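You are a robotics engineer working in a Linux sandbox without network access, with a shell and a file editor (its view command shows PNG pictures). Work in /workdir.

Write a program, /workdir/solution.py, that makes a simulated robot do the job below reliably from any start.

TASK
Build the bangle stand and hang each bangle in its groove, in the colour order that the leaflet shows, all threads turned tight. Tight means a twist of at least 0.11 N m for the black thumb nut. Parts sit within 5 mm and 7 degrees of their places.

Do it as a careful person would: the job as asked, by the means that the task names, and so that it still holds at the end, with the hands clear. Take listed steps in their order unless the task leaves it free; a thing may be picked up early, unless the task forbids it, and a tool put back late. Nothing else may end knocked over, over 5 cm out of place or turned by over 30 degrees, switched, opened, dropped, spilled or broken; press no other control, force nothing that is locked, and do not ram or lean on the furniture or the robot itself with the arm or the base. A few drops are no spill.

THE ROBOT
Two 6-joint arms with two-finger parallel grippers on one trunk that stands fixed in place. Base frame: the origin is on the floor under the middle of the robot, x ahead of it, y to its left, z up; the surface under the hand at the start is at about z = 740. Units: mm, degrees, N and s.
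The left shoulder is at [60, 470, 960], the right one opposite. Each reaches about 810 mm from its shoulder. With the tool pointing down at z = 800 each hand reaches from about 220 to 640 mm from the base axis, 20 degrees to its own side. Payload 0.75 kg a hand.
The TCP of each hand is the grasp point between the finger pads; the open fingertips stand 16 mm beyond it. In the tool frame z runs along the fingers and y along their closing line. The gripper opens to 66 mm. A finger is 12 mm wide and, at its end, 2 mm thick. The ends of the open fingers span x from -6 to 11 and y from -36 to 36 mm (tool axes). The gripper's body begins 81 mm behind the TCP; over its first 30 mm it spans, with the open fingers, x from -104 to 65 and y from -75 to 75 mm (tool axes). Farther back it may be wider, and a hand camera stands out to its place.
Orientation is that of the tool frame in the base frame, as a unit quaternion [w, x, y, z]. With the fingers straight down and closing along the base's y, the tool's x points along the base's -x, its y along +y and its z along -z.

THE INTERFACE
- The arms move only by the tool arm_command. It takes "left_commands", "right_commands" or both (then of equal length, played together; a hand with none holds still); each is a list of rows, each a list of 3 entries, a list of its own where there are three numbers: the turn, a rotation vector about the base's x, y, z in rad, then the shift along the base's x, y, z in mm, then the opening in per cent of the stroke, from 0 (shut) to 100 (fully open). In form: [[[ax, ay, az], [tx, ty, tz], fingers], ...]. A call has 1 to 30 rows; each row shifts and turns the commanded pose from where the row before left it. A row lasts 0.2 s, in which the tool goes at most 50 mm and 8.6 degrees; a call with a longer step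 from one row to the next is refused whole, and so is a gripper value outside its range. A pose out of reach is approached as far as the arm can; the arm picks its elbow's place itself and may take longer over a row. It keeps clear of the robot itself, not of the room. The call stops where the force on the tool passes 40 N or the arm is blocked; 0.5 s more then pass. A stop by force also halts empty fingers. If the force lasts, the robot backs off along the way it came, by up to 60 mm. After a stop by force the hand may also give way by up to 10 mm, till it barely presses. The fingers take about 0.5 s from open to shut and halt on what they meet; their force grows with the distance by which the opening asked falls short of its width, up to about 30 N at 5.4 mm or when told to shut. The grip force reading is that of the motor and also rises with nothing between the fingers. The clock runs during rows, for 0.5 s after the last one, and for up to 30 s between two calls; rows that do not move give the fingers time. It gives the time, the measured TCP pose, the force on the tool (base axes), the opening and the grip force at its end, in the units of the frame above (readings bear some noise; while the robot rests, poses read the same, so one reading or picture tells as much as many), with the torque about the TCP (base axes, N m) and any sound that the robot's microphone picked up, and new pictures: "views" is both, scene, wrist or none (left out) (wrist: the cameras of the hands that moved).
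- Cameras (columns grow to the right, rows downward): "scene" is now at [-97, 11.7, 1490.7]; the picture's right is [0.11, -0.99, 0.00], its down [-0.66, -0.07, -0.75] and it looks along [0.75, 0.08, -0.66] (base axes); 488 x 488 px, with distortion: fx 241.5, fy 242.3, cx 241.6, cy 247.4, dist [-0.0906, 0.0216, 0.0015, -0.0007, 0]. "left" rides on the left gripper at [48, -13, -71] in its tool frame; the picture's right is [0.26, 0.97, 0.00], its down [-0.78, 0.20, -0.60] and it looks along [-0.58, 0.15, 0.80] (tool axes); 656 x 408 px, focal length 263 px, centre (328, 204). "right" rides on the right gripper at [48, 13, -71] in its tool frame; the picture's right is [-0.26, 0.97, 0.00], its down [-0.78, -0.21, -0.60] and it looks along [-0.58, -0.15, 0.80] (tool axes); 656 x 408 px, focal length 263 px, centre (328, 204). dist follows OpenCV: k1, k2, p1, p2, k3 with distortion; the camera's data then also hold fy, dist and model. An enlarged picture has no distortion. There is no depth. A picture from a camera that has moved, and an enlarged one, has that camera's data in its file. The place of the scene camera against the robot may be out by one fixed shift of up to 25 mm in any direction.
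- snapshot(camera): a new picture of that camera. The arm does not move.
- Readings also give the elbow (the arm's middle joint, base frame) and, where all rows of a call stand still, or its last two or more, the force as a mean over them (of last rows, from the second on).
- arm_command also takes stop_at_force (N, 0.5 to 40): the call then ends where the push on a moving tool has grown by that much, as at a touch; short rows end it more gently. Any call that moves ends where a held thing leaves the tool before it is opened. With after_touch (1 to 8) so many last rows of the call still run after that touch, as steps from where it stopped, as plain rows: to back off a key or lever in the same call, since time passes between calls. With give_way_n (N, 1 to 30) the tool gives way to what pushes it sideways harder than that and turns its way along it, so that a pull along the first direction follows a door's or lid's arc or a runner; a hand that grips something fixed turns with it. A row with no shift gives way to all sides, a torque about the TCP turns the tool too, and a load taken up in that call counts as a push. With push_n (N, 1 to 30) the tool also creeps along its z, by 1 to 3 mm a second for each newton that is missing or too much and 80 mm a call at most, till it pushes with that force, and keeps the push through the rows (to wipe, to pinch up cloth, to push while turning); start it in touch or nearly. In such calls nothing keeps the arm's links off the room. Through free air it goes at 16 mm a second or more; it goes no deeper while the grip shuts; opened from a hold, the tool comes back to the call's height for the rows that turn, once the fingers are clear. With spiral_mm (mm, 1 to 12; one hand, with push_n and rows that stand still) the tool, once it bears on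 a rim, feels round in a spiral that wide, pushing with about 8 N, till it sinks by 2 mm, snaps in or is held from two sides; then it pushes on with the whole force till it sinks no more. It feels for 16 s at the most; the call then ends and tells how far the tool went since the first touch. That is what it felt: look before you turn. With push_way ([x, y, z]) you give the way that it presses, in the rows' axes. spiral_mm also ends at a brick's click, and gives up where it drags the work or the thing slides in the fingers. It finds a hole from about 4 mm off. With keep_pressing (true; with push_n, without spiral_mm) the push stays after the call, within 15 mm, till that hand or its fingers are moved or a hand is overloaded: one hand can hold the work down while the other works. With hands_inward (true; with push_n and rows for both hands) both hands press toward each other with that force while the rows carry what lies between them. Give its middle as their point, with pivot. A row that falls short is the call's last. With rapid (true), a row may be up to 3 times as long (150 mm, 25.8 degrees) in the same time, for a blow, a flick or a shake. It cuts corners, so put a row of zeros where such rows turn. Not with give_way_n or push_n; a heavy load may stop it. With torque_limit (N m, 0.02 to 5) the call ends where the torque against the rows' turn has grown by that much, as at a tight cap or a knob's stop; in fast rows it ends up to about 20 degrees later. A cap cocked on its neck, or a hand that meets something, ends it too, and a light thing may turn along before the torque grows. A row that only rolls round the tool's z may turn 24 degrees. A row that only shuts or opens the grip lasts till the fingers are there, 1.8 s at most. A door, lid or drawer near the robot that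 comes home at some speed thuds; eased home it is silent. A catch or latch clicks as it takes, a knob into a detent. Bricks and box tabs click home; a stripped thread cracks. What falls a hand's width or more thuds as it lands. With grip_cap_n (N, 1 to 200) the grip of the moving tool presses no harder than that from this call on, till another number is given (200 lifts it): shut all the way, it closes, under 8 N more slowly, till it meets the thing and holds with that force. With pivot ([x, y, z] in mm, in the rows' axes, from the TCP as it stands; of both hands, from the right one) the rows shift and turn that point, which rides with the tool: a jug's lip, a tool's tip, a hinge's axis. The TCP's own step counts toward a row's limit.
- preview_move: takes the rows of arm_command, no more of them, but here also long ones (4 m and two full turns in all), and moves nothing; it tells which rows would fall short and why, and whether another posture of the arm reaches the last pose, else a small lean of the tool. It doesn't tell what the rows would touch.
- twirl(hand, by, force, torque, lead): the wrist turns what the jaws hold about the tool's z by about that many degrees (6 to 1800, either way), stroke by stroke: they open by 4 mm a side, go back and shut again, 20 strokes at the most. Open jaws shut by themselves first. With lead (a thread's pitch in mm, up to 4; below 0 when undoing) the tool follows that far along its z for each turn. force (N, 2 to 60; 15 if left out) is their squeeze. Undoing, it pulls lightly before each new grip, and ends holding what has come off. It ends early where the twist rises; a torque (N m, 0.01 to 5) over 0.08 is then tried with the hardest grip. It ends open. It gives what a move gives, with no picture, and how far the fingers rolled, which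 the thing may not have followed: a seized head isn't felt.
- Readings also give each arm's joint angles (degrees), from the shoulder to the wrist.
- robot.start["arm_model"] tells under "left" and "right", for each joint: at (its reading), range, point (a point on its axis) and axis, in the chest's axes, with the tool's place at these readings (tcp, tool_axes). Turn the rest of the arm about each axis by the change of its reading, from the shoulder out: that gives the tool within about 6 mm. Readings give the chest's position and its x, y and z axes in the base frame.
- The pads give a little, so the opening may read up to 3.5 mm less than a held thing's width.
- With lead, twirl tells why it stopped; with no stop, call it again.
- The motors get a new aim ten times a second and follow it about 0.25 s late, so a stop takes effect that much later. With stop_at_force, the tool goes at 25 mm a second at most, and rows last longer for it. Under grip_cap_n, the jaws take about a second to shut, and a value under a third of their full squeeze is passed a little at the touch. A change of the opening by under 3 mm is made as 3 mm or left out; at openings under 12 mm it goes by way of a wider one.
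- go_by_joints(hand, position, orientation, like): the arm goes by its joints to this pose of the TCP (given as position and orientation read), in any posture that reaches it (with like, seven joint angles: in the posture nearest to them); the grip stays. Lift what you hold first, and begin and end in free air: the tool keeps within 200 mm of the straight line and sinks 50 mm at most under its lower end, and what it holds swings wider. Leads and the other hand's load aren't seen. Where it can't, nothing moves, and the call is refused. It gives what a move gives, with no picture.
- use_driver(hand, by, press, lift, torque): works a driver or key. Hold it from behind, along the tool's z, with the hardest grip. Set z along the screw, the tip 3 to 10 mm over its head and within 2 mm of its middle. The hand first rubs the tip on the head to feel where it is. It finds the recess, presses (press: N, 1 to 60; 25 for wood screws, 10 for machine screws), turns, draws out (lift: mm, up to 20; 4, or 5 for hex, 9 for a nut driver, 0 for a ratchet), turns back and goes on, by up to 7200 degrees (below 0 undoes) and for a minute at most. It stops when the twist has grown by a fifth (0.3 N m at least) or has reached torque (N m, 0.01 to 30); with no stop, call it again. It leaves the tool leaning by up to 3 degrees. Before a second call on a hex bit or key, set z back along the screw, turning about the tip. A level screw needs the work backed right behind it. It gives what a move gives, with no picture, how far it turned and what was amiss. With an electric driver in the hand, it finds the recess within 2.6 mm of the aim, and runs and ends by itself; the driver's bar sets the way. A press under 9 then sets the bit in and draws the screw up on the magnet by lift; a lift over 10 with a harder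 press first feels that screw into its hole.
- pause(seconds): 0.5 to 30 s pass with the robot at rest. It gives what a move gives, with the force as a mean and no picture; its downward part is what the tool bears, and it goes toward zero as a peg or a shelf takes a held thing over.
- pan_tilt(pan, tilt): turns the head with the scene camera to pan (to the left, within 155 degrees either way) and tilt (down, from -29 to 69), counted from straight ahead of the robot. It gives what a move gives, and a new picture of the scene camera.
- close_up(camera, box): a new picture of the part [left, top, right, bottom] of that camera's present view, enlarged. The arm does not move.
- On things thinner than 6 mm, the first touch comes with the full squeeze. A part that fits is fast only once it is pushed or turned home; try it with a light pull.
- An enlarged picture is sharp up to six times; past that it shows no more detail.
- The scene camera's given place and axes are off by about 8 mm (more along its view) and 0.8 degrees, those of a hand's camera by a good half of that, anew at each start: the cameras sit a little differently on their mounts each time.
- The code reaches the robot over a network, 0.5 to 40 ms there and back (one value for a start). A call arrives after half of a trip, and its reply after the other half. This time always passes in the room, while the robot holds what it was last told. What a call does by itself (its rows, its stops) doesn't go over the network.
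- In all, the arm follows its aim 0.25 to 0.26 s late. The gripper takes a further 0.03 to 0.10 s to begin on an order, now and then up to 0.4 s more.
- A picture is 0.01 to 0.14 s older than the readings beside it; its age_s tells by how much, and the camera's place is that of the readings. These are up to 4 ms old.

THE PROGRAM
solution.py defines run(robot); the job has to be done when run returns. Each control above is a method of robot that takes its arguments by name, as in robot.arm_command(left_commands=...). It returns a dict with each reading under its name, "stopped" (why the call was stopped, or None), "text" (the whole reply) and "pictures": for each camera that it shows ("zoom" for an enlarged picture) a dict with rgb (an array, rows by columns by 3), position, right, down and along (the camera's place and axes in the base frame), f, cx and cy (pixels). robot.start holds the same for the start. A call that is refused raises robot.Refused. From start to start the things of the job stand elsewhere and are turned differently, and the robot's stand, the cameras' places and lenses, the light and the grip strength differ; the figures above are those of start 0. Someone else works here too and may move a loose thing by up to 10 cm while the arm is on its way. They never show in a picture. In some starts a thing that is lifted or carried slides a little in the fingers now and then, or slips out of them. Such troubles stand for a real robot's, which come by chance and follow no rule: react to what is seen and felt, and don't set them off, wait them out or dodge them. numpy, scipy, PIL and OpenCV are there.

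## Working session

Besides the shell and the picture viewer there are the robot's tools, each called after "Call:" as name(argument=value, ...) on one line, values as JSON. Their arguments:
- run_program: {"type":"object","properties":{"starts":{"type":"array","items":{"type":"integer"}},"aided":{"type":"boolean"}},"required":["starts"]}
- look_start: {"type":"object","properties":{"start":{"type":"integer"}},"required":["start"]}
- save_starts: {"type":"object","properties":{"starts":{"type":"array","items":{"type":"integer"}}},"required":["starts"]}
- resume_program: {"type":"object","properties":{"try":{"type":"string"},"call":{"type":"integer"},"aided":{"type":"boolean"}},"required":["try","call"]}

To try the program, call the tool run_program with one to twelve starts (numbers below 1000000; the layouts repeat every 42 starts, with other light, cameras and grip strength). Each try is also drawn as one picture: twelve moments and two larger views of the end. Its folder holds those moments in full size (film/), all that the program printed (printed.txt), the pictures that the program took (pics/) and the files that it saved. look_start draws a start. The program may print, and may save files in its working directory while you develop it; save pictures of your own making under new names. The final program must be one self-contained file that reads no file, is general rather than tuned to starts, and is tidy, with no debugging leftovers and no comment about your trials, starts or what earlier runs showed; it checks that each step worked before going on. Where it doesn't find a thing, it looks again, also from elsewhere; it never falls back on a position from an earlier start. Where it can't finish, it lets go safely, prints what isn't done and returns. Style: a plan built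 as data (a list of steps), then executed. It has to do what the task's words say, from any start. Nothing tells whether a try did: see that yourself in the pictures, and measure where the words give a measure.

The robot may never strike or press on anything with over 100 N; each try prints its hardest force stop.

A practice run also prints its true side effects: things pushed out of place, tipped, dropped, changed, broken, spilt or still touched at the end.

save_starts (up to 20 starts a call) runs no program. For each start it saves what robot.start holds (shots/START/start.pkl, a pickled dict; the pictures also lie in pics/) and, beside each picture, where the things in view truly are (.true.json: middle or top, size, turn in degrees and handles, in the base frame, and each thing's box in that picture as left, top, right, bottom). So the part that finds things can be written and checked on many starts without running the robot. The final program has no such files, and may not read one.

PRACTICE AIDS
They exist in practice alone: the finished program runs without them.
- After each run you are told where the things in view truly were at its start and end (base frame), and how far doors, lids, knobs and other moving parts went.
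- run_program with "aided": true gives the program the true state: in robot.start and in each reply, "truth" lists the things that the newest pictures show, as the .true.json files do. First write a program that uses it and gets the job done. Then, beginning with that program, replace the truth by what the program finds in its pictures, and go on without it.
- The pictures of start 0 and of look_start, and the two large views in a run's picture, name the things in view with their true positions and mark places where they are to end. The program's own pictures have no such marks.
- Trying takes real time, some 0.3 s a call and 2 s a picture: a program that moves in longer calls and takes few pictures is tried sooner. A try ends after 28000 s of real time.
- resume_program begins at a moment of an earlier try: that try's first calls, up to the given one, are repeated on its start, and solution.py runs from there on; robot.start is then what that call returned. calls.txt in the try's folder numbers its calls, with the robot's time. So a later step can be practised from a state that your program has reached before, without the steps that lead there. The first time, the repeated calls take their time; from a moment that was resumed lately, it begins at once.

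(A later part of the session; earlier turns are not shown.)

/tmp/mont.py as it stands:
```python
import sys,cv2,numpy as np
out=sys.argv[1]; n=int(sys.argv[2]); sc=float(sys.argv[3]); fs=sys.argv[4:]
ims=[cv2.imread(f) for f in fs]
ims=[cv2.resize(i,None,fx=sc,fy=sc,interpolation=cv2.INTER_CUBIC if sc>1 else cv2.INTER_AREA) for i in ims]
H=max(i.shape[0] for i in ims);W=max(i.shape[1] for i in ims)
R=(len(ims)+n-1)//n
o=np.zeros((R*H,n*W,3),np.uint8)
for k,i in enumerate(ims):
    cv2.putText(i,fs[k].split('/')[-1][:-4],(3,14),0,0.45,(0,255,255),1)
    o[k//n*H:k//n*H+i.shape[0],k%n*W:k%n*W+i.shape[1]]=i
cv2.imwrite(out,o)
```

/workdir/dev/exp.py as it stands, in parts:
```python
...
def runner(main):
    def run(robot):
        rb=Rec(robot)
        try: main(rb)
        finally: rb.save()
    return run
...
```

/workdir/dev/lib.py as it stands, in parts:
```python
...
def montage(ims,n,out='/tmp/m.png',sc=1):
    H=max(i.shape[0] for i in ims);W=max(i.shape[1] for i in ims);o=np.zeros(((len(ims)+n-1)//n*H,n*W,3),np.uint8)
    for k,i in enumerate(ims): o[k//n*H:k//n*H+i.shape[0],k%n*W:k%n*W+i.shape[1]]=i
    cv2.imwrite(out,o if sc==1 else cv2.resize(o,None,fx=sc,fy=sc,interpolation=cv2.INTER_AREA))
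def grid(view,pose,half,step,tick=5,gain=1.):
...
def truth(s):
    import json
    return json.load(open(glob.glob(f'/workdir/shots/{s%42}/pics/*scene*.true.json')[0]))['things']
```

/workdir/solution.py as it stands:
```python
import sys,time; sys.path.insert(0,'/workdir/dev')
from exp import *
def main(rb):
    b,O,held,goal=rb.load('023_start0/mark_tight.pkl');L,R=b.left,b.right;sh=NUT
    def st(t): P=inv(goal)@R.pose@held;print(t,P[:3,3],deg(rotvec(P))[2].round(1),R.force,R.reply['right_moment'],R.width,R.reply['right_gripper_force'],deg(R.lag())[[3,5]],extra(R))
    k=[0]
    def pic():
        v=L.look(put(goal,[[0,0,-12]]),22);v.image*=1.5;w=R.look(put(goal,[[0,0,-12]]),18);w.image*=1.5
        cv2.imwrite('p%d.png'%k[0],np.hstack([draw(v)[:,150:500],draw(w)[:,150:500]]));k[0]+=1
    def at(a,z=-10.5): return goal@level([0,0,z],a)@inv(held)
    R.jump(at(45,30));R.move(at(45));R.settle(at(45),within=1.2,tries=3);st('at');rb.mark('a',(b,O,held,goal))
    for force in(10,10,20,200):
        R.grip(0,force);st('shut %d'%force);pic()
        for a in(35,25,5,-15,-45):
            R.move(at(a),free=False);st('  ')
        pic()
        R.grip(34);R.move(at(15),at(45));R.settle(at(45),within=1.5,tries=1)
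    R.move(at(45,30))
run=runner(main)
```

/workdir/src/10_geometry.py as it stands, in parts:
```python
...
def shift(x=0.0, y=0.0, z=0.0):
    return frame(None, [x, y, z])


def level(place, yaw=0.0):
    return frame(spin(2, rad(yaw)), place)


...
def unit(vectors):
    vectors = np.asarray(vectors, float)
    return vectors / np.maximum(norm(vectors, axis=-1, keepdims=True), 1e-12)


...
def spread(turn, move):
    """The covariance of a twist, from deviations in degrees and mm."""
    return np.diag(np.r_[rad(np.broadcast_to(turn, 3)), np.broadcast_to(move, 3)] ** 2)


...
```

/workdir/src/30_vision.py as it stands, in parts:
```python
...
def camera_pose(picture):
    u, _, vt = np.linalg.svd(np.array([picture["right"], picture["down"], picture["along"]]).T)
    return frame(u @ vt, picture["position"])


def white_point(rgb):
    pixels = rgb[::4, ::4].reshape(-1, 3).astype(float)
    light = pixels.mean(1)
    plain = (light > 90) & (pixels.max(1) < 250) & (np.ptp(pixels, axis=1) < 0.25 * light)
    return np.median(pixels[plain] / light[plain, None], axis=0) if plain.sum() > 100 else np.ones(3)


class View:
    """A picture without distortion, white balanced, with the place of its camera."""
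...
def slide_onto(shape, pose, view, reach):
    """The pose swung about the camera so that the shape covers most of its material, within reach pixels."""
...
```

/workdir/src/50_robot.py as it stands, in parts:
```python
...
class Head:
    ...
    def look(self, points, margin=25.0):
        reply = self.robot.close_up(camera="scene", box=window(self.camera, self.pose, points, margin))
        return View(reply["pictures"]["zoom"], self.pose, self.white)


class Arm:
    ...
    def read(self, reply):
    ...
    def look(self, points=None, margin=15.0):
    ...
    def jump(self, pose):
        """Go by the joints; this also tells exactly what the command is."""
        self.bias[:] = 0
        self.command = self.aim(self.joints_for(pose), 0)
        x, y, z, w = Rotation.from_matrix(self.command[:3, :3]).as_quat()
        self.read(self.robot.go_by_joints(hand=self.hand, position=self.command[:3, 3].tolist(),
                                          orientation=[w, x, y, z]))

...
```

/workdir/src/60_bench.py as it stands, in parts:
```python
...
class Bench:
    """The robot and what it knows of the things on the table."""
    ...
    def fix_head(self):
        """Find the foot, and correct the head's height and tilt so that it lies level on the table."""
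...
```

Call:
resume_program(try="023_start0", call=253)

```text
start 0: the program ran to its end; ended at 468 s after 57 calls; force stops 0; side effects: none; picture: runs/025_start0/film.png
truly, at the start (base frame, mm): bangle stand foot middle [459.0, 92.0, 752.0], turned -87.0 degrees; price sign middle [526.0, -270.0, 772.0], turned -80.0 degrees; short post middle [528.0, 290.0, 801.0], turned -102.0 degrees; long velvet roll middle [320.0, 355.0, 764.0], turned 91.0 degrees; red bangle middle [426.0, -224.0, 777.0], turned -80.0 degrees; orange bangle middle [321.0, -156.0, 777.0], turned -80.0 degrees; yellow bangle middle [349.0, -322.0, 777.0], turned -80.0 degrees; green bangle middle [433.0, -265.0, 777.0], turned -80.0 degrees; middling post middle [557.0, 423.0, 826.0], turned -102.0 degrees; long velvet roll middle [410.0, 384.0, 764.0], turned -102.0 degrees; teal bangle middle [335.0, -239.0, 777.0], turned -80.0 degrees; blue bangle middle [412.0, -141.0, 777.0], turned -80.0 degrees; purple bangle middle [440.0, -307.0, 777.0], turned -80.0 degrees; pink bangle middle [328.0, -198.0, 777.0], turned -80.0 degrees; tall post middle [543.0, 356.0, 851.0], turned -102.0 degrees; short velvet roll middle [482.0, 319.0, 764.0], turned -108.0 degrees
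truly, at the end (base frame, mm): bangle stand foot middle [459.0, 92.0, 752.0], turned -87.0 degrees; price sign middle [526.0, -271.0, 772.0], turned -80.0 degrees; short post middle [394.0, 88.0, 797.0], turned -87.0 degrees; long velvet roll middle [323.0, 356.0, 764.0], turned 90.0 degrees; red bangle middle [426.0, -224.0, 777.0], turned -81.0 degrees; orange bangle middle [321.0, -156.0, 777.0], turned -80.0 degrees; yellow bangle middle [349.0, -322.0, 777.0], turned -80.0 degrees; green bangle middle [433.0, -265.0, 777.0], turned -80.0 degrees; middling post middle [560.0, 423.0, 826.0], turned -102.0 degrees; long velvet roll middle [394.0, 88.0, 820.0], turned -88.0 degrees; teal bangle middle [335.0, -239.0, 777.0], turned -80.0 degrees; blue bangle middle [412.0, -141.0, 777.0], turned -80.0 degrees; purple bangle middle [440.0, -307.0, 777.0], turned -80.0 degrees; pink bangle middle [328.0, -198.0, 777.0], turned -80.0 degrees; tall post middle [546.0, 356.0, 851.0], turned -102.0 degrees; short velvet roll middle [485.0, 319.0, 764.0], turned -109.0 degrees
at [-0.09 -0.3  -9.88] 45.2 [ 2.5  4.7 -0.8] [-0.07, -0.01, 0.02] 33.9 0.1 [0.07 0.2 ] 
mark a call 257
shut 10 [ -0.47   0.18 -11.38] 45.0 [4.8 6.2 0.9] [-0.07, 0.07, -0.01] 21.0 8.7 [-0.13  0.2 ] 
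   [ -0.28  -0.93 -11.51] 35.2 [ 3.5  4.6 -0.3] [-0.01, 0.12, 0.09] 21.0 8.7 [-0.5  0.7] 
   [ -0.04   0.06 -11.6 ] 25.3 [ 3.8  6.1 -1.2] [-0.01, 0.08, 0.13] 20.7 8.1 [-0.15  0.68] 
   [  0.32  -0.11 -11.84] 5.0 [ 3.4  4.8 -0.1] [-0.07, 0.04, 0.09] 21.0 10.0 [-0.14  0.44] 
   [ -1.34   0.05 -11.18] -14.5 [-2.2 -5.8  0.3] [0.03, 0.06, 0.13] 20.7 9.1 [-0.35  0.93] 
   [ -0.94   1.41 -10.21] -44.6 [-2.8 -5.9 -0.7] [0.03, 0.05, 0.06] 21.0 9.7 [-0.14  0.68] 
shut 10 [ 0.02  0.39 -7.8 ] 45.0 [-4.9 -5.8 -1.8] [-0.01, -0.04, -0.01] 21.0 8.1 [ 0.04 -0.09] 
   [  2.1    1.26 -12.42] 34.9 [4.1 5.2 1.5] [-0.03, 0.04, 0.11] 21.0 9.0 [-0.39  0.46] 
   [  2.16   1.44 -12.46] 24.8 [4.3 4.6 0.4] [0.04, 0.07, 0.14] 20.7 9.0 [-0.24  0.24] 
   [  2.33   0.93 -12.7 ] 5.3 [3.3 5.9 0.1] [-0.04, 0.05, 0.1] 21.0 9.0 [-0.54  1.1 ] 
   [  0.14   0.01 -12.96] -14.7 [-1.2 -4.2  0.3] [0.01, 0.03, 0.09] 20.7 8.1 [-0.55  1.09] 
   [ -0.36   0.77 -12.61] -44.8 [-2.6 -6.8 -0.9] [0.08, 0.08, 0.13] 21.3 9.5 [0.06 0.24] 
shut 20 [ 1.86 -0.77 -5.66] 45.3 [-4.6 -5.6  0. ] [0.12, -0.08, -0.05] 20.7 17.3 [0.09 0.05] 
   [ 3.64  1.14 -6.57] 35.0 [3.2 4.3 3.7] [-0.06, 0.02, 0.12] 20.7 17.0 [-0.33  0.24] 
   [ 3.61  1.74 -7.09] 25.1 [1.8 3.2 4.2] [-0.06, 0.05, 0.12] 20.4 16.2 [-0.38  0.72] 
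   [ 4.11  1.2  -7.73] 5.5 [2.4 4.6 2.9] [-0.04, 0.06, 0.2] 20.7 17.2 [-0.68  1.18] 
   [ 3.    0.31 -7.97] -14.7 [-2.4 -3.3  2. ] [0.04, 0.02, 0.12] 20.4 16.4 [0.11 0.67] 
   [ 3.03 -1.56 -8.05] -44.9 [-1.5 -5.6  2.9] [0.05, 0.06, 0.17] 20.7 17.5 [0.03 0.62] 
shut 200 [ 1.81  0.98 -9.18] 44.9 [-1.1 -0.5  2.9] [0.1, 0.03, 0.02] 20.4 29.8 [-0.39  0.04] 
   [ 0.79  0.66 -9.5 ] 35.0 [4.4 4.8 1.8] [-0.04, 0.1, 0.17] 20.4 29.5 [-0.58  0.84] 
   [ 1.48  1.17 -9.96] 25.2 [2.8 4.4 1.4] [-0.06, 0.15, 0.26] 20.1 29.7 [-0.13  0.52] 
   [  3.12   1.67 -10.27] 5.5 [3.3 3.8 0.7] [-0.07, 0.14, 0.29] 20.4 29.7 [-0.22  0.88] 
   [  2.09   0.36 -10.1 ] -14.6 [-2.  -4.4  0.7] [0.09, 0.02, 0.19] 20.4 30.1 [-0.34  0.77] 
   [  1.9   -0.13 -10.16] -44.3 [-1.8 -5.3  0.2] [0.09, 0.03, 0.27] 20.4 30.4 [-0.12  1.32]
```

```bash
cd /workdir/runs/025_start0; cat printed.txt; python /tmp/mont.py /tmp/m.png 2 0.8 p?.png
```

```text
at [-0.09 -0.3  -9.88] 45.2 [ 2.5  4.7 -0.8] [-0.07, -0.01, 0.02] 33.9 0.1 [0.07 0.2 ] 
mark a call 257
shut 10 [ -0.47   0.18 -11.38] 45.0 [4.8 6.2 0.9] [-0.07, 0.07, -0.01] 21.0 8.7 [-0.13  0.2 ] 
   [ -0.28  -0.93 -11.51] 35.2 [ 3.5  4.6 -0.3] [-0.01, 0.12, 0.09] 21.0 8.7 [-0.5  0.7] 
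   [ -0.04   0.06 -11.6 ] 25.3 [ 3.8  6.1 -1.2] [-0.01, 0.08, 0.13] 20.7 8.1 [-0.15  0.68] 
   [  0.32  -0.11 -11.84] 5.0 [ 3.4  4.8 -0.1] [-0.07, 0.04, 0.09] 21.0 10.0 [-0.14  0.44] 
   [ -1.34   0.05 -11.18] -14.5 [-2.2 -5.8  0.3] [0.03, 0.06, 0.13] 20.7 9.1 [-0.35  0.93] 
   [ -0.94   1.41 -10.21] -44.6 [-2.8 -5.9 -0.7] [0.03, 0.05, 0.06] 21.0 9.7 [-0.14  0.68] 
shut 10 [ 0.02  0.39 -7.8 ] 45.0 [-4.9 -5.8 -1.8] [-0.01, -0.04, -0.01] 21.0 8.1 [ 0.04 -0.09] 
   [  2.1    1.26 -12.42] 34.9 [4.1 5.2 1.5] [-0.03, 0.04, 0.11] 21.0 9.0 [-0.39  0.46] 
   [  2.16   1.44 -12.46] 24.8 [4.3 4.6 0.4] [0.04, 0.07, 0.14] 20.7 9.0 [-0.24  0.24] 
   [  2.33   0.93 -12.7 ] 5.3 [3.3 5.9 0.1] [-0.04, 0.05, 0.1] 21.0 9.0 [-0.54  1.1 ] 
   [  0.14   0.01 -12.96] -14.7 [-1.2 -4.2  0.3] [0.01, 0.03, 0.09] 20.7 8.1 [-0.55  1.09] 
   [ -0.36   0.77 -12.61] -44.8 [-2.6 -6.8 -0.9] [0.08, 0.08, 0.13] 21.3 9.5 [0.06 0.24] 
shut 20 [ 1.86 -0.77 -5.66] 45.3 [-4.6 -5.6  0. ] [0.12, -0.08, -0.05] 20.7 17.3 [0.09 0.05] 
   [ 3.64  1.14 -6.57] 35.0 [3.2 4.3 3.7] [-0.06, 0.02, 0.12] 20.7 17.0 [-0.33  0.24] 
   [ 3.61  1.74 -7.09] 25.1 [1.8 3.2 4.2] [-0.06, 0.05, 0.12] 20.4 16.2 [-0.38  0.72] 
   [ 4.11  1.2  -7.73] 5.5 [2.4 4.6 2.9] [-0.04, 0.06, 0.2] 20.7 17.2 [-0.68  1.18] 
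   [ 3.    0.31 -7.97] -14.7 [-2.4 -3.3  2. ] [0.04, 0.02, 0.12] 20.4 16.4 [0.11 0.67] 
   [ 3.03 -1.56 -8.05] -44.9 [-1.5 -5.6  2.9] [0.05, 0.06, 0.17] 20.7 17.5 [0.03 0.62] 
shut 200 [ 1.81  0.98 -9.18] 44.9 [-1.1 -0.5  2.9] [0.1, 0.03, 0.02] 20.4 29.8 [-0.39  0.04] 
   [ 0.79  0.66 -9.5 ] 35.0 [4.4 4.8 1.8] [-0.04, 0.1, 0.17] 20.4 29.5 [-0.58  0.84] 
   [ 1.48  1.17 -9.96] 25.2 [2.8 4.4 1.4] [-0.06, 0.15, 0.26] 20.1 29.7 [-0.13  0.52] 
   [  3.12   1.67 -10.27] 5.5 [3.3 3.8 0.7] [-0.07, 0.14, 0.29] 20.4 29.7 [-0.22  0.88] 
   [  2.09   0.36 -10.1 ] -14.6 [-2.  -4.4  0.7] [0.09, 0.02, 0.19] 20.4 30.1 [-0.34  0.77] 
   [  1.9   -0.13 -10.16] -44.3 [-1.8 -5.3  0.2] [0.09, 0.03, 0.27] 20.4 30.4 [-0.12  1.32] 
```

```bash
cd /workdir; cat runs/006_start7/solution.py; ls runs/006_start7/pics; python /tmp/mont.py /tmp/m.png 3 1 runs/006_start7/pics/*zoom.png
```

```text
import numpy as np, pickle, json
def proj(p,P):
    d=np.asarray(P,float)-p['position']
    x,y=d@p['right']/(d@p['along']),d@p['down']/(d@p['along'])
    k=p.get('dist',np.zeros(5)); r2=x*x+y*y; s=1+k[0]*r2+k[1]*r2*r2
    return p['cx']+p['f']*x*s,p['cy']+p.get('fy',p['f'])*y*s
def run(robot):
    s=robot.start
    T={}
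    for t in s['truth']: T.setdefault(t['name'],t)
    def rows(h,goal):
        d=(np.array(goal)-s[h+'_position'])/12
        up=[[[0,0,0],[0,0,(1130-s[h+'_position'][2])/5],100]]*5
        return up+[[[0,0,0],[d[0],d[1],0],100]]*12
    r=robot.arm_command(right_commands=rows('right',[230,-600,1130]),left_commands=rows('left',[230,600,1130]),views="scene")
    sc=r['pictures']['scene']
    for t in r['truth']: T.setdefault(t['name'],t)
    log=[('scene',sc,r['truth'])]
    def zoom(name,P,size):
        u,v=proj(sc,P); h=size/2*sc['f']/np.linalg.norm(np.array(P)-sc['position'])
        z=robot.close_up(camera='scene',box=[max(0,u-h),max(0,v-h),min(487,u+h),min(487,v+h)])
        log.append((name,z['pictures']['zoom'],z.get('truth')))
    f=np.array(T['bangle stand foot']['centre']); 
    zoom('foot',f,380)
    zoom('left',np.array(T['tall post']['centre'])+[-90,0,-50],520)
    red=np.array(T['red bangle']['centre'])
    zoom('right',red+[0,0,-10],450)
    zoom('leaf',red+[260,30,70],400)
    zoom('all',f,1100)
    pickle.dump(log,open('log.pkl','wb'))
000_left.json
000_left.png
000_right.json
000_right.png
000_scene.json
000_scene.png
001_scene.json
001_scene.png
002_zoom.json
002_zoom.png
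003_zoom.json
003_zoom.png
004_zoom.json
004_zoom.png
005_zoom.json
005_zoom.png
006_zoom.json
006_zoom.png
```

View /tmp/m.png

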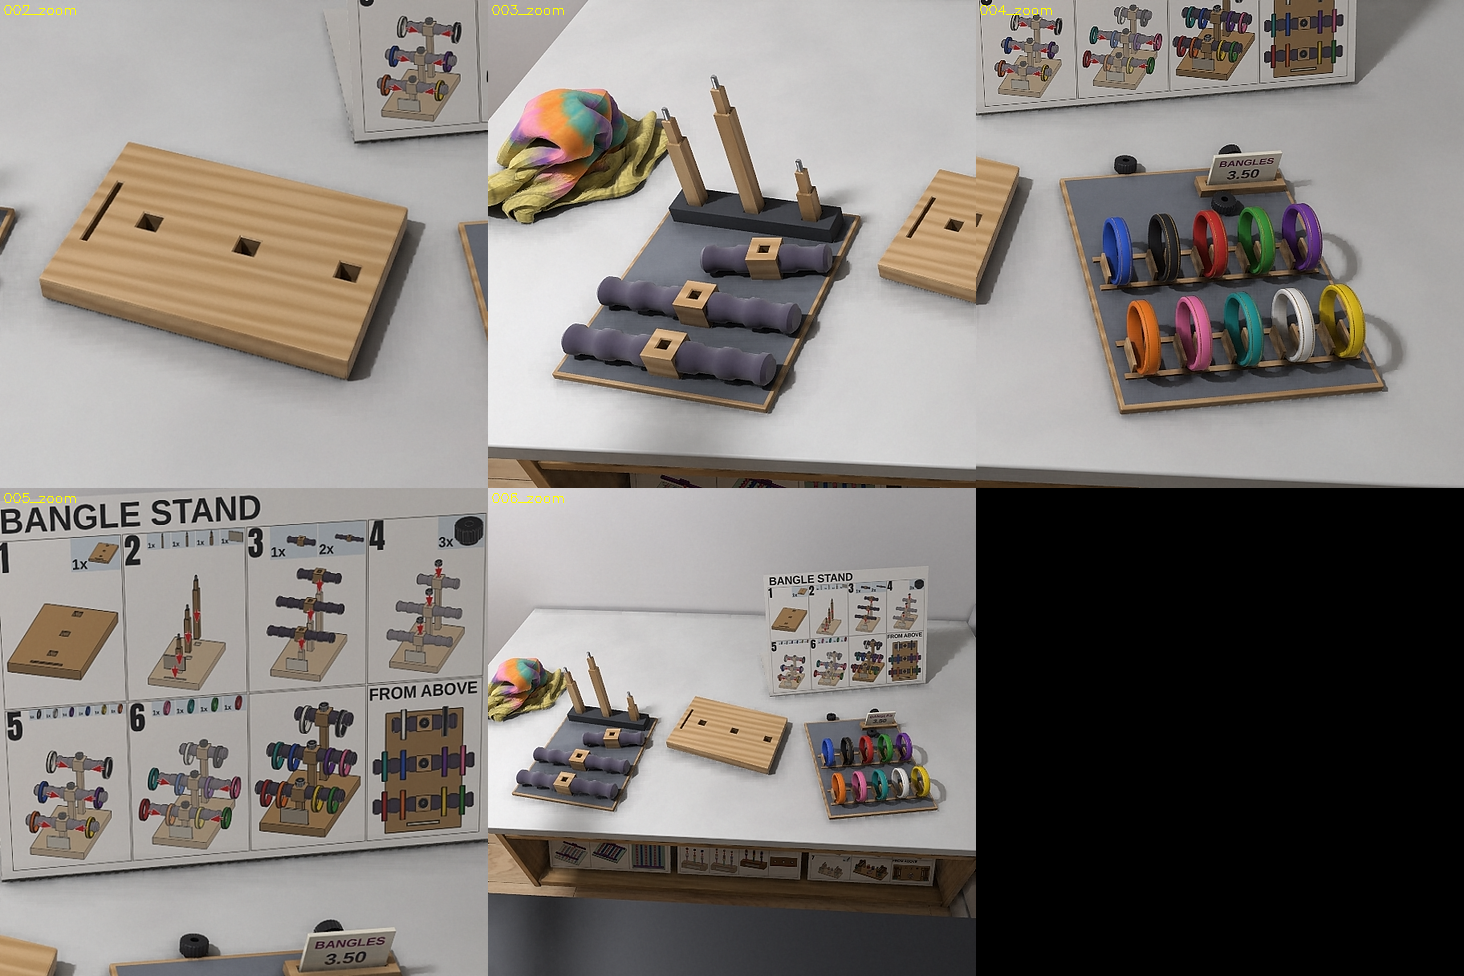

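```bash
cd /workdir; cat > solution.py <<'E'
import sys,time,os; sys.path.insert(0,'/workdir/dev')
from exp import *
def main(rb):
    b=Bench(rb)
    for a in(b.left,b.right): a.jump(PARK[a.hand])
    keep=[];orig=rb._r.close_up
    class W:
        def close_up(s,**k):
            r=rb.close_up(**k);keep.append(r['pictures']['zoom']);return r
    b.head.robot=W()
    b.fix_head()
    for y0,y1 in((40,600),(-560,-40)):
        b.head.look(np.array([[x,y,TABLE] for x in(290,760) for y in(y0,y1)]+[[650,(y0+y1)/2,900]]),0)
    pickle.dump((rb.start['pictures']['scene'],keep,b.head.pose,b.head.white,b.foot),open('survey.pkl','wb'))
    rb.pan_tilt(pan=120,tilt=-20)
run=runner(main)
E
```

```text
(no output)
```

Call:
run_program(starts=[42,43,44,45])

```text
start 42: the program ran to its end; ended at 6 s after 7 calls; force stops 0; side effects: none; picture: runs/026_start42/film.png
truly, at the start (base frame, mm): bangle stand foot middle [459.0, 92.0, 752.0], turned -87.0 degrees; price sign middle [526.0, -270.0, 772.0], turned -80.0 degrees; short post middle [528.0, 290.0, 801.0], turned -102.0 degrees; long velvet roll middle [319.0, 356.0, 764.0], turned 91.0 degrees; red bangle middle [426.0, -224.0, 777.0], turned -80.0 degrees; orange bangle middle [321.0, -156.0, 777.0], turned -80.0 degrees; yellow bangle middle [349.0, -322.0, 777.0], turned -80.0 degrees; green bangle middle [433.0, -265.0, 777.0], turned -80.0 degrees; middling post middle [556.0, 423.0, 826.0], turned -102.0 degrees; long velvet roll middle [409.0, 385.0, 764.0], turned -102.0 degrees; teal bangle middle [335.0, -239.0, 777.0], turned -80.0 degrees; blue bangle middle [412.0, -141.0, 777.0], turned -80.0 degrees; purple bangle middle [440.0, -307.0, 777.0], turned -80.0 degrees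; pink bangle middle [328.0, -198.0, 777.0], turned -80.0 degrees; tall post middle [542.0, 356.0, 851.0], turned -102.0 degrees; short velvet roll middle [481.0, 319.0, 764.0], turned -108.0 degrees
truly, at the end (base frame, mm): bangle stand foot middle [459.0, 92.0, 752.0], turned -87.0 degrees; price sign middle [526.0, -270.0, 772.0], turned -80.0 degrees; short post middle [528.0, 290.0, 801.0], turned -102.0 degrees; long velvet roll middle [319.0, 356.0, 764.0], turned 91.0 degrees; red bangle middle [426.0, -224.0, 777.0], turned -80.0 degrees; orange bangle middle [321.0, -156.0, 777.0], turned -80.0 degrees; yellow bangle middle [349.0, -322.0, 777.0], turned -80.0 degrees; green bangle middle [433.0, -265.0, 777.0], turned -80.0 degrees; middling post middle [556.0, 423.0, 826.0], turned -102.0 degrees; long velvet roll middle [409.0, 385.0, 764.0], turned -102.0 degrees; teal bangle middle [335.0, -239.0, 777.0], turned -80.0 degrees; blue bangle middle [412.0, -141.0, 777.0], turned -80.0 degrees; purple bangle middle [440.0, -307.0, 777.0], turned -80.0 degrees; pink bangle middle [328.0, -198.0, 777.0], turned -80.0 degrees; short velvet roll middle [481.0, 319.0, 764.0], turned -108.0 degrees; white bangle middle [342.0, -280.0, 777.0], turned -80.0 degrees

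start 43: the program ran to its end; ended at 6 s after 7 calls; force stops 0; side effects: none; picture: runs/026_start43/film.png
truly, at the start (base frame, mm): bangle stand foot middle [481.0, 93.0, 752.0], turned -81.0 degrees; price sign middle [545.0, -327.0, 772.0], turned -90.0 degrees; short post middle [540.0, 264.0, 801.0], turned -97.0 degrees; long velvet roll middle [348.0, 434.0, 764.0], turned -107.0 degrees; red bangle middle [454.0, -265.0, 777.0], turned -90.0 degrees; orange bangle middle [361.0, -181.0, 777.0], turned -90.0 degrees; yellow bangle middle [362.0, -349.0, 777.0], turned -90.0 degrees; green bangle middle [454.0, -307.0, 777.0], turned -90.0 degrees; middling post middle [556.0, 399.0, 826.0], turned -97.0 degrees; long velvet roll middle [410.0, 242.0, 764.0], turned 3.0 degrees; teal bangle middle [362.0, -265.0, 777.0], turned -90.0 degrees; blue bangle middle [453.0, -181.0, 777.0], turned -90.0 degrees; purple bangle middle [454.0, -349.0, 777.0], turned -90.0 degrees; pink bangle middle [362.0, -223.0, 777.0], turned -90.0 degrees; tall post middle [548.0, 331.0, 851.0], turned -97.0 degrees; short velvet roll middle [503.0, 372.0, 764.0], turned 83.0 degrees
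truly, at the end (base frame, mm): bangle stand foot middle [481.0, 93.0, 752.0], turned -81.0 degrees; price sign middle [545.0, -327.0, 772.0], turned -90.0 degrees; short post middle [540.0, 264.0, 801.0], turned -97.0 degrees; long velvet roll middle [348.0, 434.0, 764.0], turned -107.0 degrees; red bangle middle [454.0, -265.0, 777.0], turned -90.0 degrees; orange bangle middle [361.0, -181.0, 777.0], turned -90.0 degrees; yellow bangle middle [362.0, -349.0, 777.0], turned -90.0 degrees; green bangle middle [454.0, -307.0, 777.0], turned -90.0 degrees; middling post middle [556.0, 399.0, 826.0], turned -97.0 degrees; long velvet roll middle [410.0, 242.0, 764.0], turned 3.0 degrees; teal bangle middle [362.0, -265.0, 777.0], turned -90.0 degrees; blue bangle middle [453.0, -181.0, 777.0], turned -90.0 degrees; purple bangle middle [454.0, -349.0, 777.0], turned -90.0 degrees; pink bangle middle [362.0, -223.0, 777.0], turned -90.0 degrees; white bangle middle [362.0, -307.0, 777.0], turned -90.0 degrees; black bangle middle [454.0, -223.0, 777.0], turned -90.0 degrees

start 44: the program ran to its end; ended at 6 s after 7 calls; force stops 0; side effects: none; picture: runs/026_start44/film.png
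truly, at the start (base frame, mm): bangle stand foot middle [474.0, -80.0, 752.0], turned 172.0 degrees; price sign middle [558.0, -438.0, 772.0], turned -89.0 degrees; short post middle [545.0, 147.0, 801.0], turned -90.0 degrees; long velvet roll middle [300.0, 168.0, 760.0], turned 86.0 degrees; red bangle middle [465.0, -378.0, 777.0], turned -89.0 degrees; orange bangle middle [371.0, -296.0, 777.0], turned -89.0 degrees; yellow bangle middle [375.0, -464.0, 777.0], turned -89.0 degrees; green bangle middle [466.0, -420.0, 777.0], turned -89.0 degrees; middling post middle [545.0, 283.0, 826.0], turned -90.0 degrees; long velvet roll middle [377.0, 205.0, 764.0], turned -87.0 degrees; teal bangle middle [373.0, -380.0, 777.0], turned -89.0 degrees; blue bangle middle [463.0, -294.0, 777.0], turned -89.0 degrees; purple bangle middle [467.0, -462.0, 777.0], turned -89.0 degrees; pink bangle middle [372.0, -338.0, 777.0], turned -89.0 degrees; tall post middle [545.0, 215.0, 851.0], turned -90.0 degrees; short velvet roll middle [464.0, 191.0, 764.0], turned 103.0 degrees
truly, at the end (base frame, mm): bangle stand foot middle [474.0, -80.0, 752.0], turned 172.0 degrees; price sign middle [558.0, -438.0, 772.0], turned -89.0 degrees; short post middle [545.0, 147.0, 801.0], turned -90.0 degrees; long velvet roll middle [300.0, 168.0, 760.0], turned 86.0 degrees; red bangle middle [465.0, -378.0, 777.0], turned -89.0 degrees; orange bangle middle [371.0, -296.0, 777.0], turned -89.0 degrees; yellow bangle middle [375.0, -464.0, 777.0], turned -89.0 degrees; green bangle middle [466.0, -420.0, 777.0], turned -89.0 degrees; middling post middle [545.0, 283.0, 826.0], turned -90.0 degrees; long velvet roll middle [377.0, 205.0, 764.0], turned -87.0 degrees; teal bangle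 middle [373.0, -380.0, 777.0], turned -89.0 degrees; blue bangle middle [463.0, -294.0, 777.0], turned -89.0 degrees; purple bangle middle [467.0, -462.0, 777.0], turned -89.0 degrees; pink bangle middle [372.0, -338.0, 777.0], turned -89.0 degrees; short velvet roll middle [464.0, 191.0, 764.0], turned 103.0 degrees; white bangle middle [374.0, -422.0, 777.0], turned -89.0 degrees

start 45: the program ran to its end; ended at 6 s after 7 calls; force stops 0; side effects: none; picture: runs/026_start45/film.png
truly, at the start (base frame, mm): bangle stand foot middle [496.0, 130.0, 752.0], turned 95.0 degrees; price sign middle [584.0, -292.0, 772.0], turned -92.0 degrees; short post middle [599.0, 301.0, 801.0], turned -98.0 degrees; long velvet roll middle [394.0, 411.0, 764.0], turned 87.0 degrees; red bangle middle [494.0, -228.0, 777.0], turned -92.0 degrees; orange bangle middle [404.0, -142.0, 777.0], turned -92.0 degrees; yellow bangle middle [400.0, -310.0, 777.0], turned -92.0 degrees; green bangle middle [493.0, -270.0, 777.0], turned -92.0 degrees; middling post middle [617.0, 436.0, 826.0], turned -98.0 degrees; long velvet roll middle [473.0, 387.0, 764.0], turned -98.0 degrees; teal bangle middle [402.0, -226.0, 777.0], turned -92.0 degrees; blue bangle middle [496.0, -144.0, 777.0], turned -92.0 degrees; purple bangle middle [492.0, -312.0, 777.0], turned -92.0 degrees; pink bangle middle [403.0, -184.0, 777.0], turned -92.0 degrees; tall post middle [608.0, 369.0, 851.0], turned -98.0 degrees; short velvet roll middle [550.0, 309.0, 764.0], turned -95.0 degrees
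truly, at the end (base frame, mm): bangle stand foot middle [496.0, 130.0, 752.0], turned 95.0 degrees; price sign middle [584.0, -292.0, 772.0], turned -92.0 degrees; short post middle [599.0, 301.0, 801.0], turned -98.0 degrees; long velvet roll middle [394.0, 411.0, 764.0], turned 87.0 degrees; red bangle middle [494.0, -228.0, 777.0], turned -92.0 degrees; orange bangle middle [404.0, -142.0, 777.0], turned -92.0 degrees; yellow bangle middle [400.0, -310.0, 777.0], turned -92.0 degrees; green bangle middle [493.0, -270.0, 777.0], turned -92.0 degrees; long velvet roll middle [473.0, 387.0, 764.0], turned -98.0 degrees; teal bangle middle [402.0, -226.0, 777.0], turned -92.0 degrees; blue bangle middle [496.0, -144.0, 777.0], turned -92.0 degrees; purple bangle middle [492.0, -312.0, 777.0], turned -92.0 degrees; pink bangle middle [403.0, -184.0, 777.0], turned -92.0 degrees; tall post middle [608.0, 369.0, 851.0], turned -98.0 degrees; short velvet roll middle [550.0, 309.0, 764.0], turned -95.0 degrees; white bangle middle [401.0, -268.0, 777.0], turned -92.0 degrees
```

```bash
cd /workdir/runs; python /tmp/mont.py /tmp/m.png 4 0.8 026_start4[2345]/pics/00[3-9]_zoom.png; ls 026_start42/pics
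```

```text
000_left.json
000_left.png
000_right.json
000_right.png
000_scene.json
000_scene.png
003_zoom.json
003_zoom.png
004_zoom.json
004_zoom.png
005_zoom.json
005_zoom.png
006_zoom.json
006_zoom.png
007_scene.json
007_scene.png
```

View /tmp/m.png

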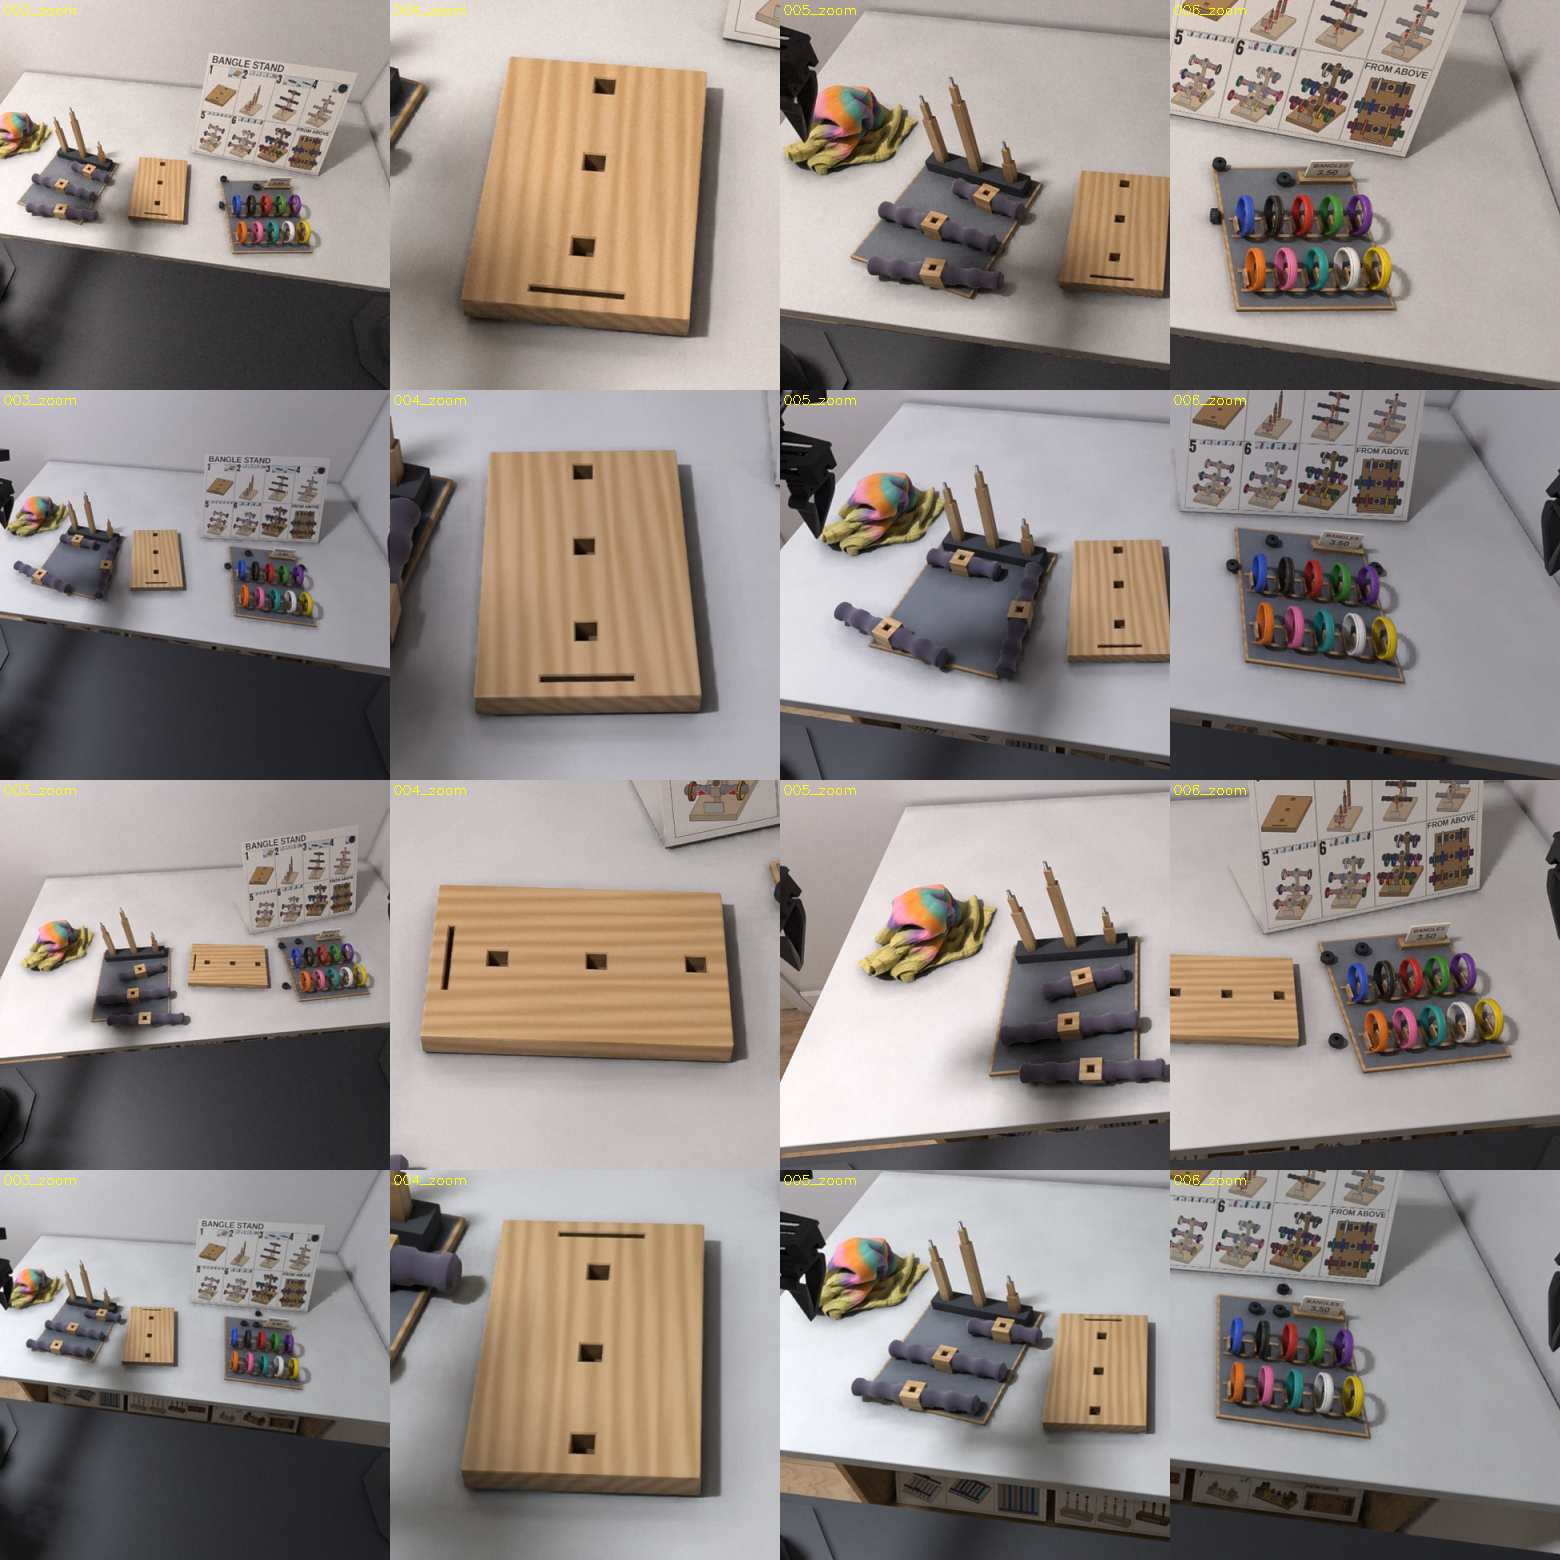

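```bash
cd /workdir; cat > dev/data.py <<'E'
"dev: survey views, with the head's pose aligned to the true foot"
from lib import *
import pickle,os
def tpose(t):
    return level(t['centre'],t.get('turn',t.get('yaw',0)))
def load(s):
    if os.path.exists(f'/workdir/runs/026_start{s}/survey.pkl'):
        sc,keep,_,white,_=pickle.load(open(f'/workdir/runs/026_start{s}/survey.pkl','rb'));pics=dict(zip(['all','foot','left','right'],keep))
    else:
        L=pickle.load(open(f'/workdir/runs/006_start{s}/log.pkl','rb'));pics={n:p for n,p,_ in L};sc=pics.pop('scene');white=white_point(sc['rgb'])
    pose=camera_pose(sc);V={n:View(p,pose,white) for n,p in pics.items()}
    T=truth(s);f=[t for t in T if 'foot' in t['name']][0]
    F=level([*f['centre'][:2],FOOT_TOP],f['yaw']+90);v=V['foot']
    p=slide_onto(FOOT,F,v,60);p=Fit(FOOT,p,[v],spread([1,1,4],20),reaches=(24,12,6)).pose;fit=Fit(FOOT,p,[v],spread([1,1,4],20),reaches=(8,4,3,3))
    for v in V.values(): v.pose=F@inv(fit.pose)@pose
    return V,T,F
SETS=[42,43,44,45,4,7,10,14,17,18,21,24,29,36]
E
cat > /tmp/a.py <<'E'
import sys; sys.path.insert(0,'/workdir/dev')
from lib import *
print(truth(0)[0]); print(truth(0)[4])
E
python /tmp/a.py
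```

```text
{'name': 'bangle stand foot', 'centre': [459.0, 92.0, 752.0], 'size': [160.0, 240.0, 24.0], 'yaw': -87.0, 'tilt': 0, 'foot_top_z': [740.0, 764.0], 'box': [204, 276, 252, 334]}
{'name': 'red bangle', 'centre': [426.0, -224.0, 777.0], 'size': [12.0, 59.0, 59.0], 'yaw': -80.0, 'tilt': 3, 'foot_top_z': [747.0, 808.0], 'box': [313, 306, 323, 323]}
```

```bash
cd /workdir; cat > /tmp/a.py <<'E'
import sys; sys.path.insert(0,'/workdir/dev')
from data import *
ims=[]
for s in(7,10,14):
    V,T,F=load(s);D={t['name']:t for t in T}
    p=D['tall post'];r=D['red bangle']
    ims.append(grid(V['left'],level([*p['centre'][:2],748],p['yaw']+90)@shift(-100),(190,150),.8,20,1.2))
    ims.append(grid(V['right'],level([*r['centre'][:2],748],r['yaw']+90),(190,150),.8,20,1.2))
montage([ims[i] for i in(0,2,4,1,3,5)],3)
E
python /tmp/a.py
```

```text
(no output)
```

View /tmp/m.png

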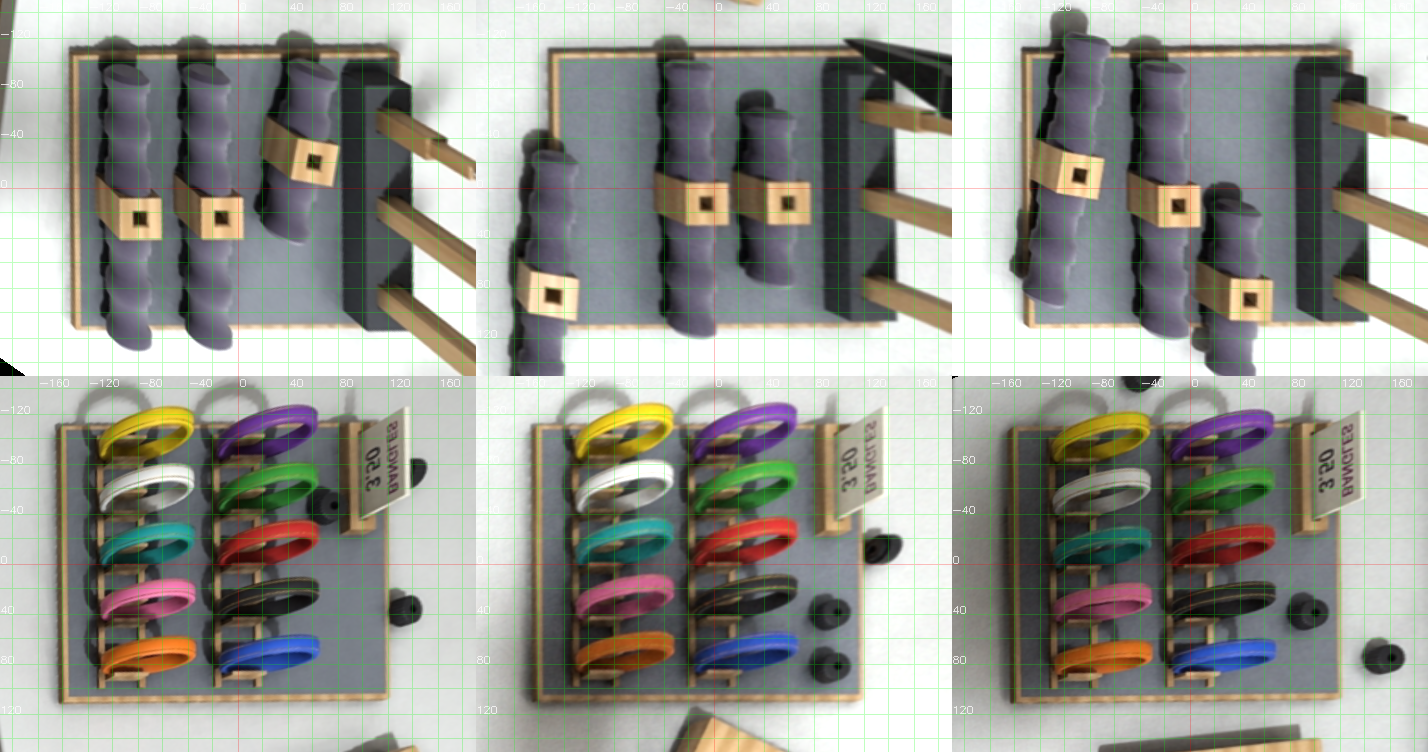

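```bash
cd /workdir; cat > /tmp/a.py <<'E'
import sys; sys.path.insert(0,'/workdir/dev')
from data import *
ims=[]
for s in SETS[:12]:
    V,T,F=load(s);D={t['name']:t for t in T}
    r=D['red bangle']
    ims.append(grid(V['all'],level([r['centre'][0]+120,r['centre'][1]+60,740],0),(400,400),2.2,100,1.1))
montage(ims,4)
E
python /tmp/a.py
```

```text
(no output)
```

View /tmp/m.png

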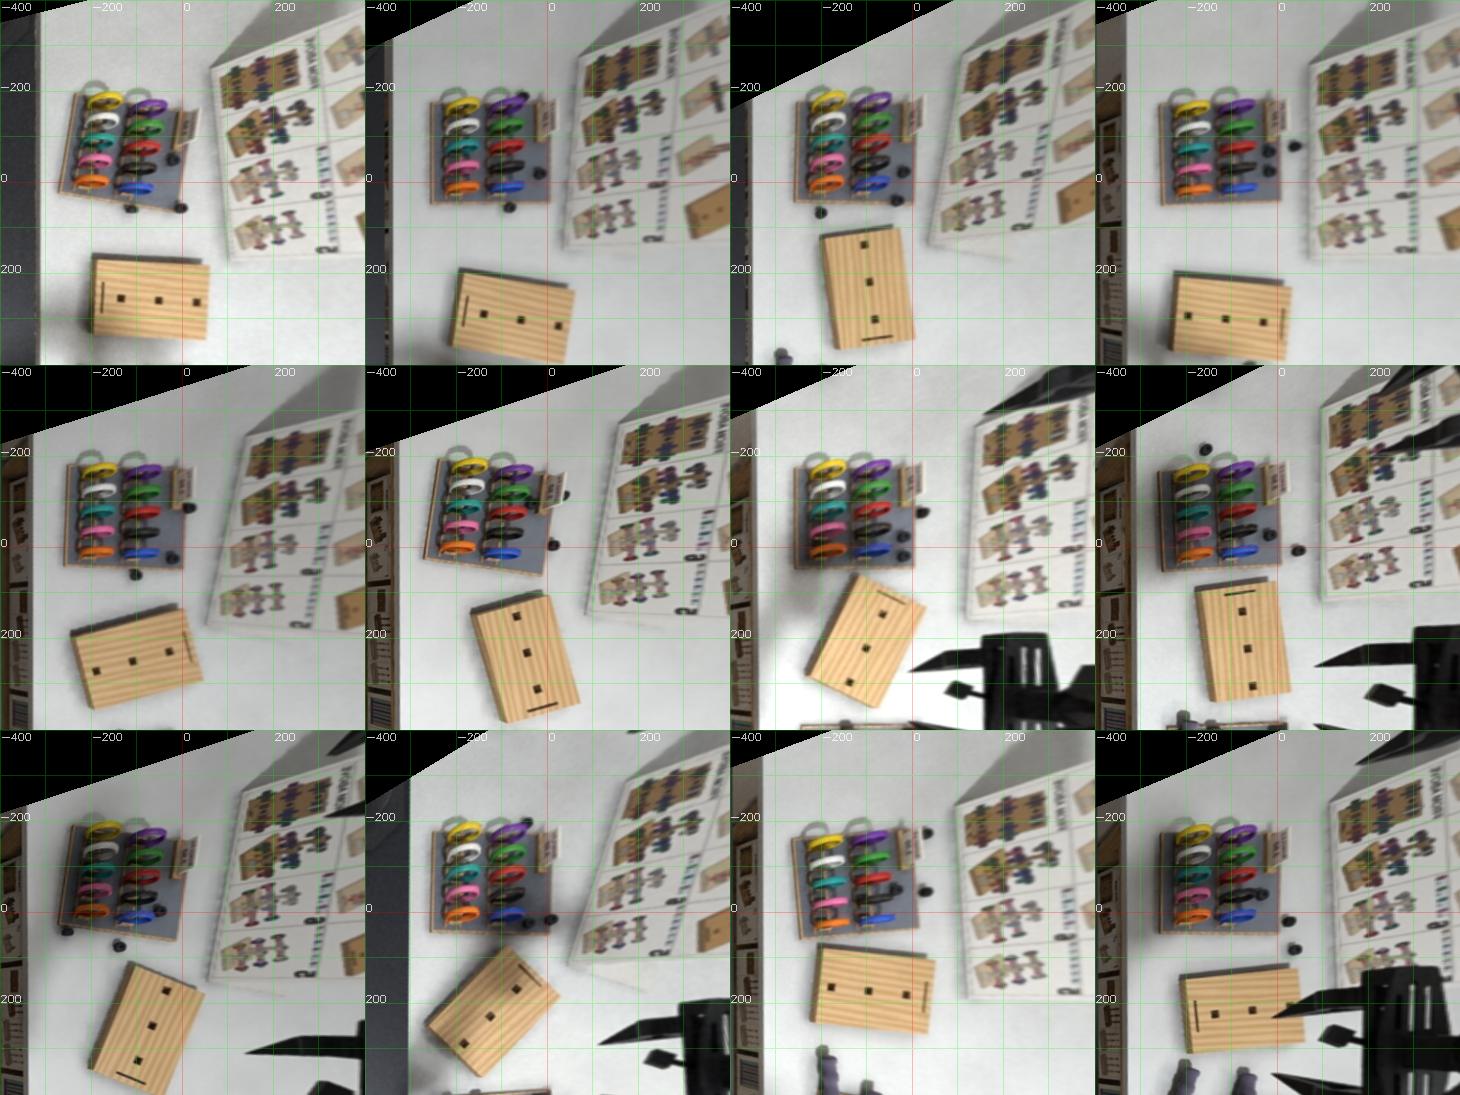

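```bash
cd /workdir; cat > solution.py <<'E'
import sys,time,os; sys.path.insert(0,'/workdir/dev')
from exp import *
def main(rb):
    b=Bench(rb);R=b.right;b.left.jump(PARK['left'])
    p=np.array([300,60,1080.]);e=unit(b.head.pose[:3,3]-(p-[0,100,0]));z=unit(EY-e*(e@EY));out=[]
    for name,M in(('y',np.c_[np.cross(e,z),e,z]),('-y',np.c_[np.cross(-e,z),-e,z]),('x',np.c_[e,np.cross(z,e),z])):
        x,y,zz,w=Rotation.from_matrix(M).as_quat()
        try: R.read(rb.go_by_joints(hand='right',position=p.tolist(),orientation=[w,x,y,zz]))
        except Exception as ex: print(ex);continue
        v=b.head.look(put(R.reading,[[0,0,20],[0,0,-260],[120,0,-100],[-120,0,-100],[0,120,-100],[0,-120,-100]]),5);out.append((name,v,R.reading))
    pickle.dump(out,open('hand.pkl','wb'))
run=runner(main)
E
```

```text
(no output)
```

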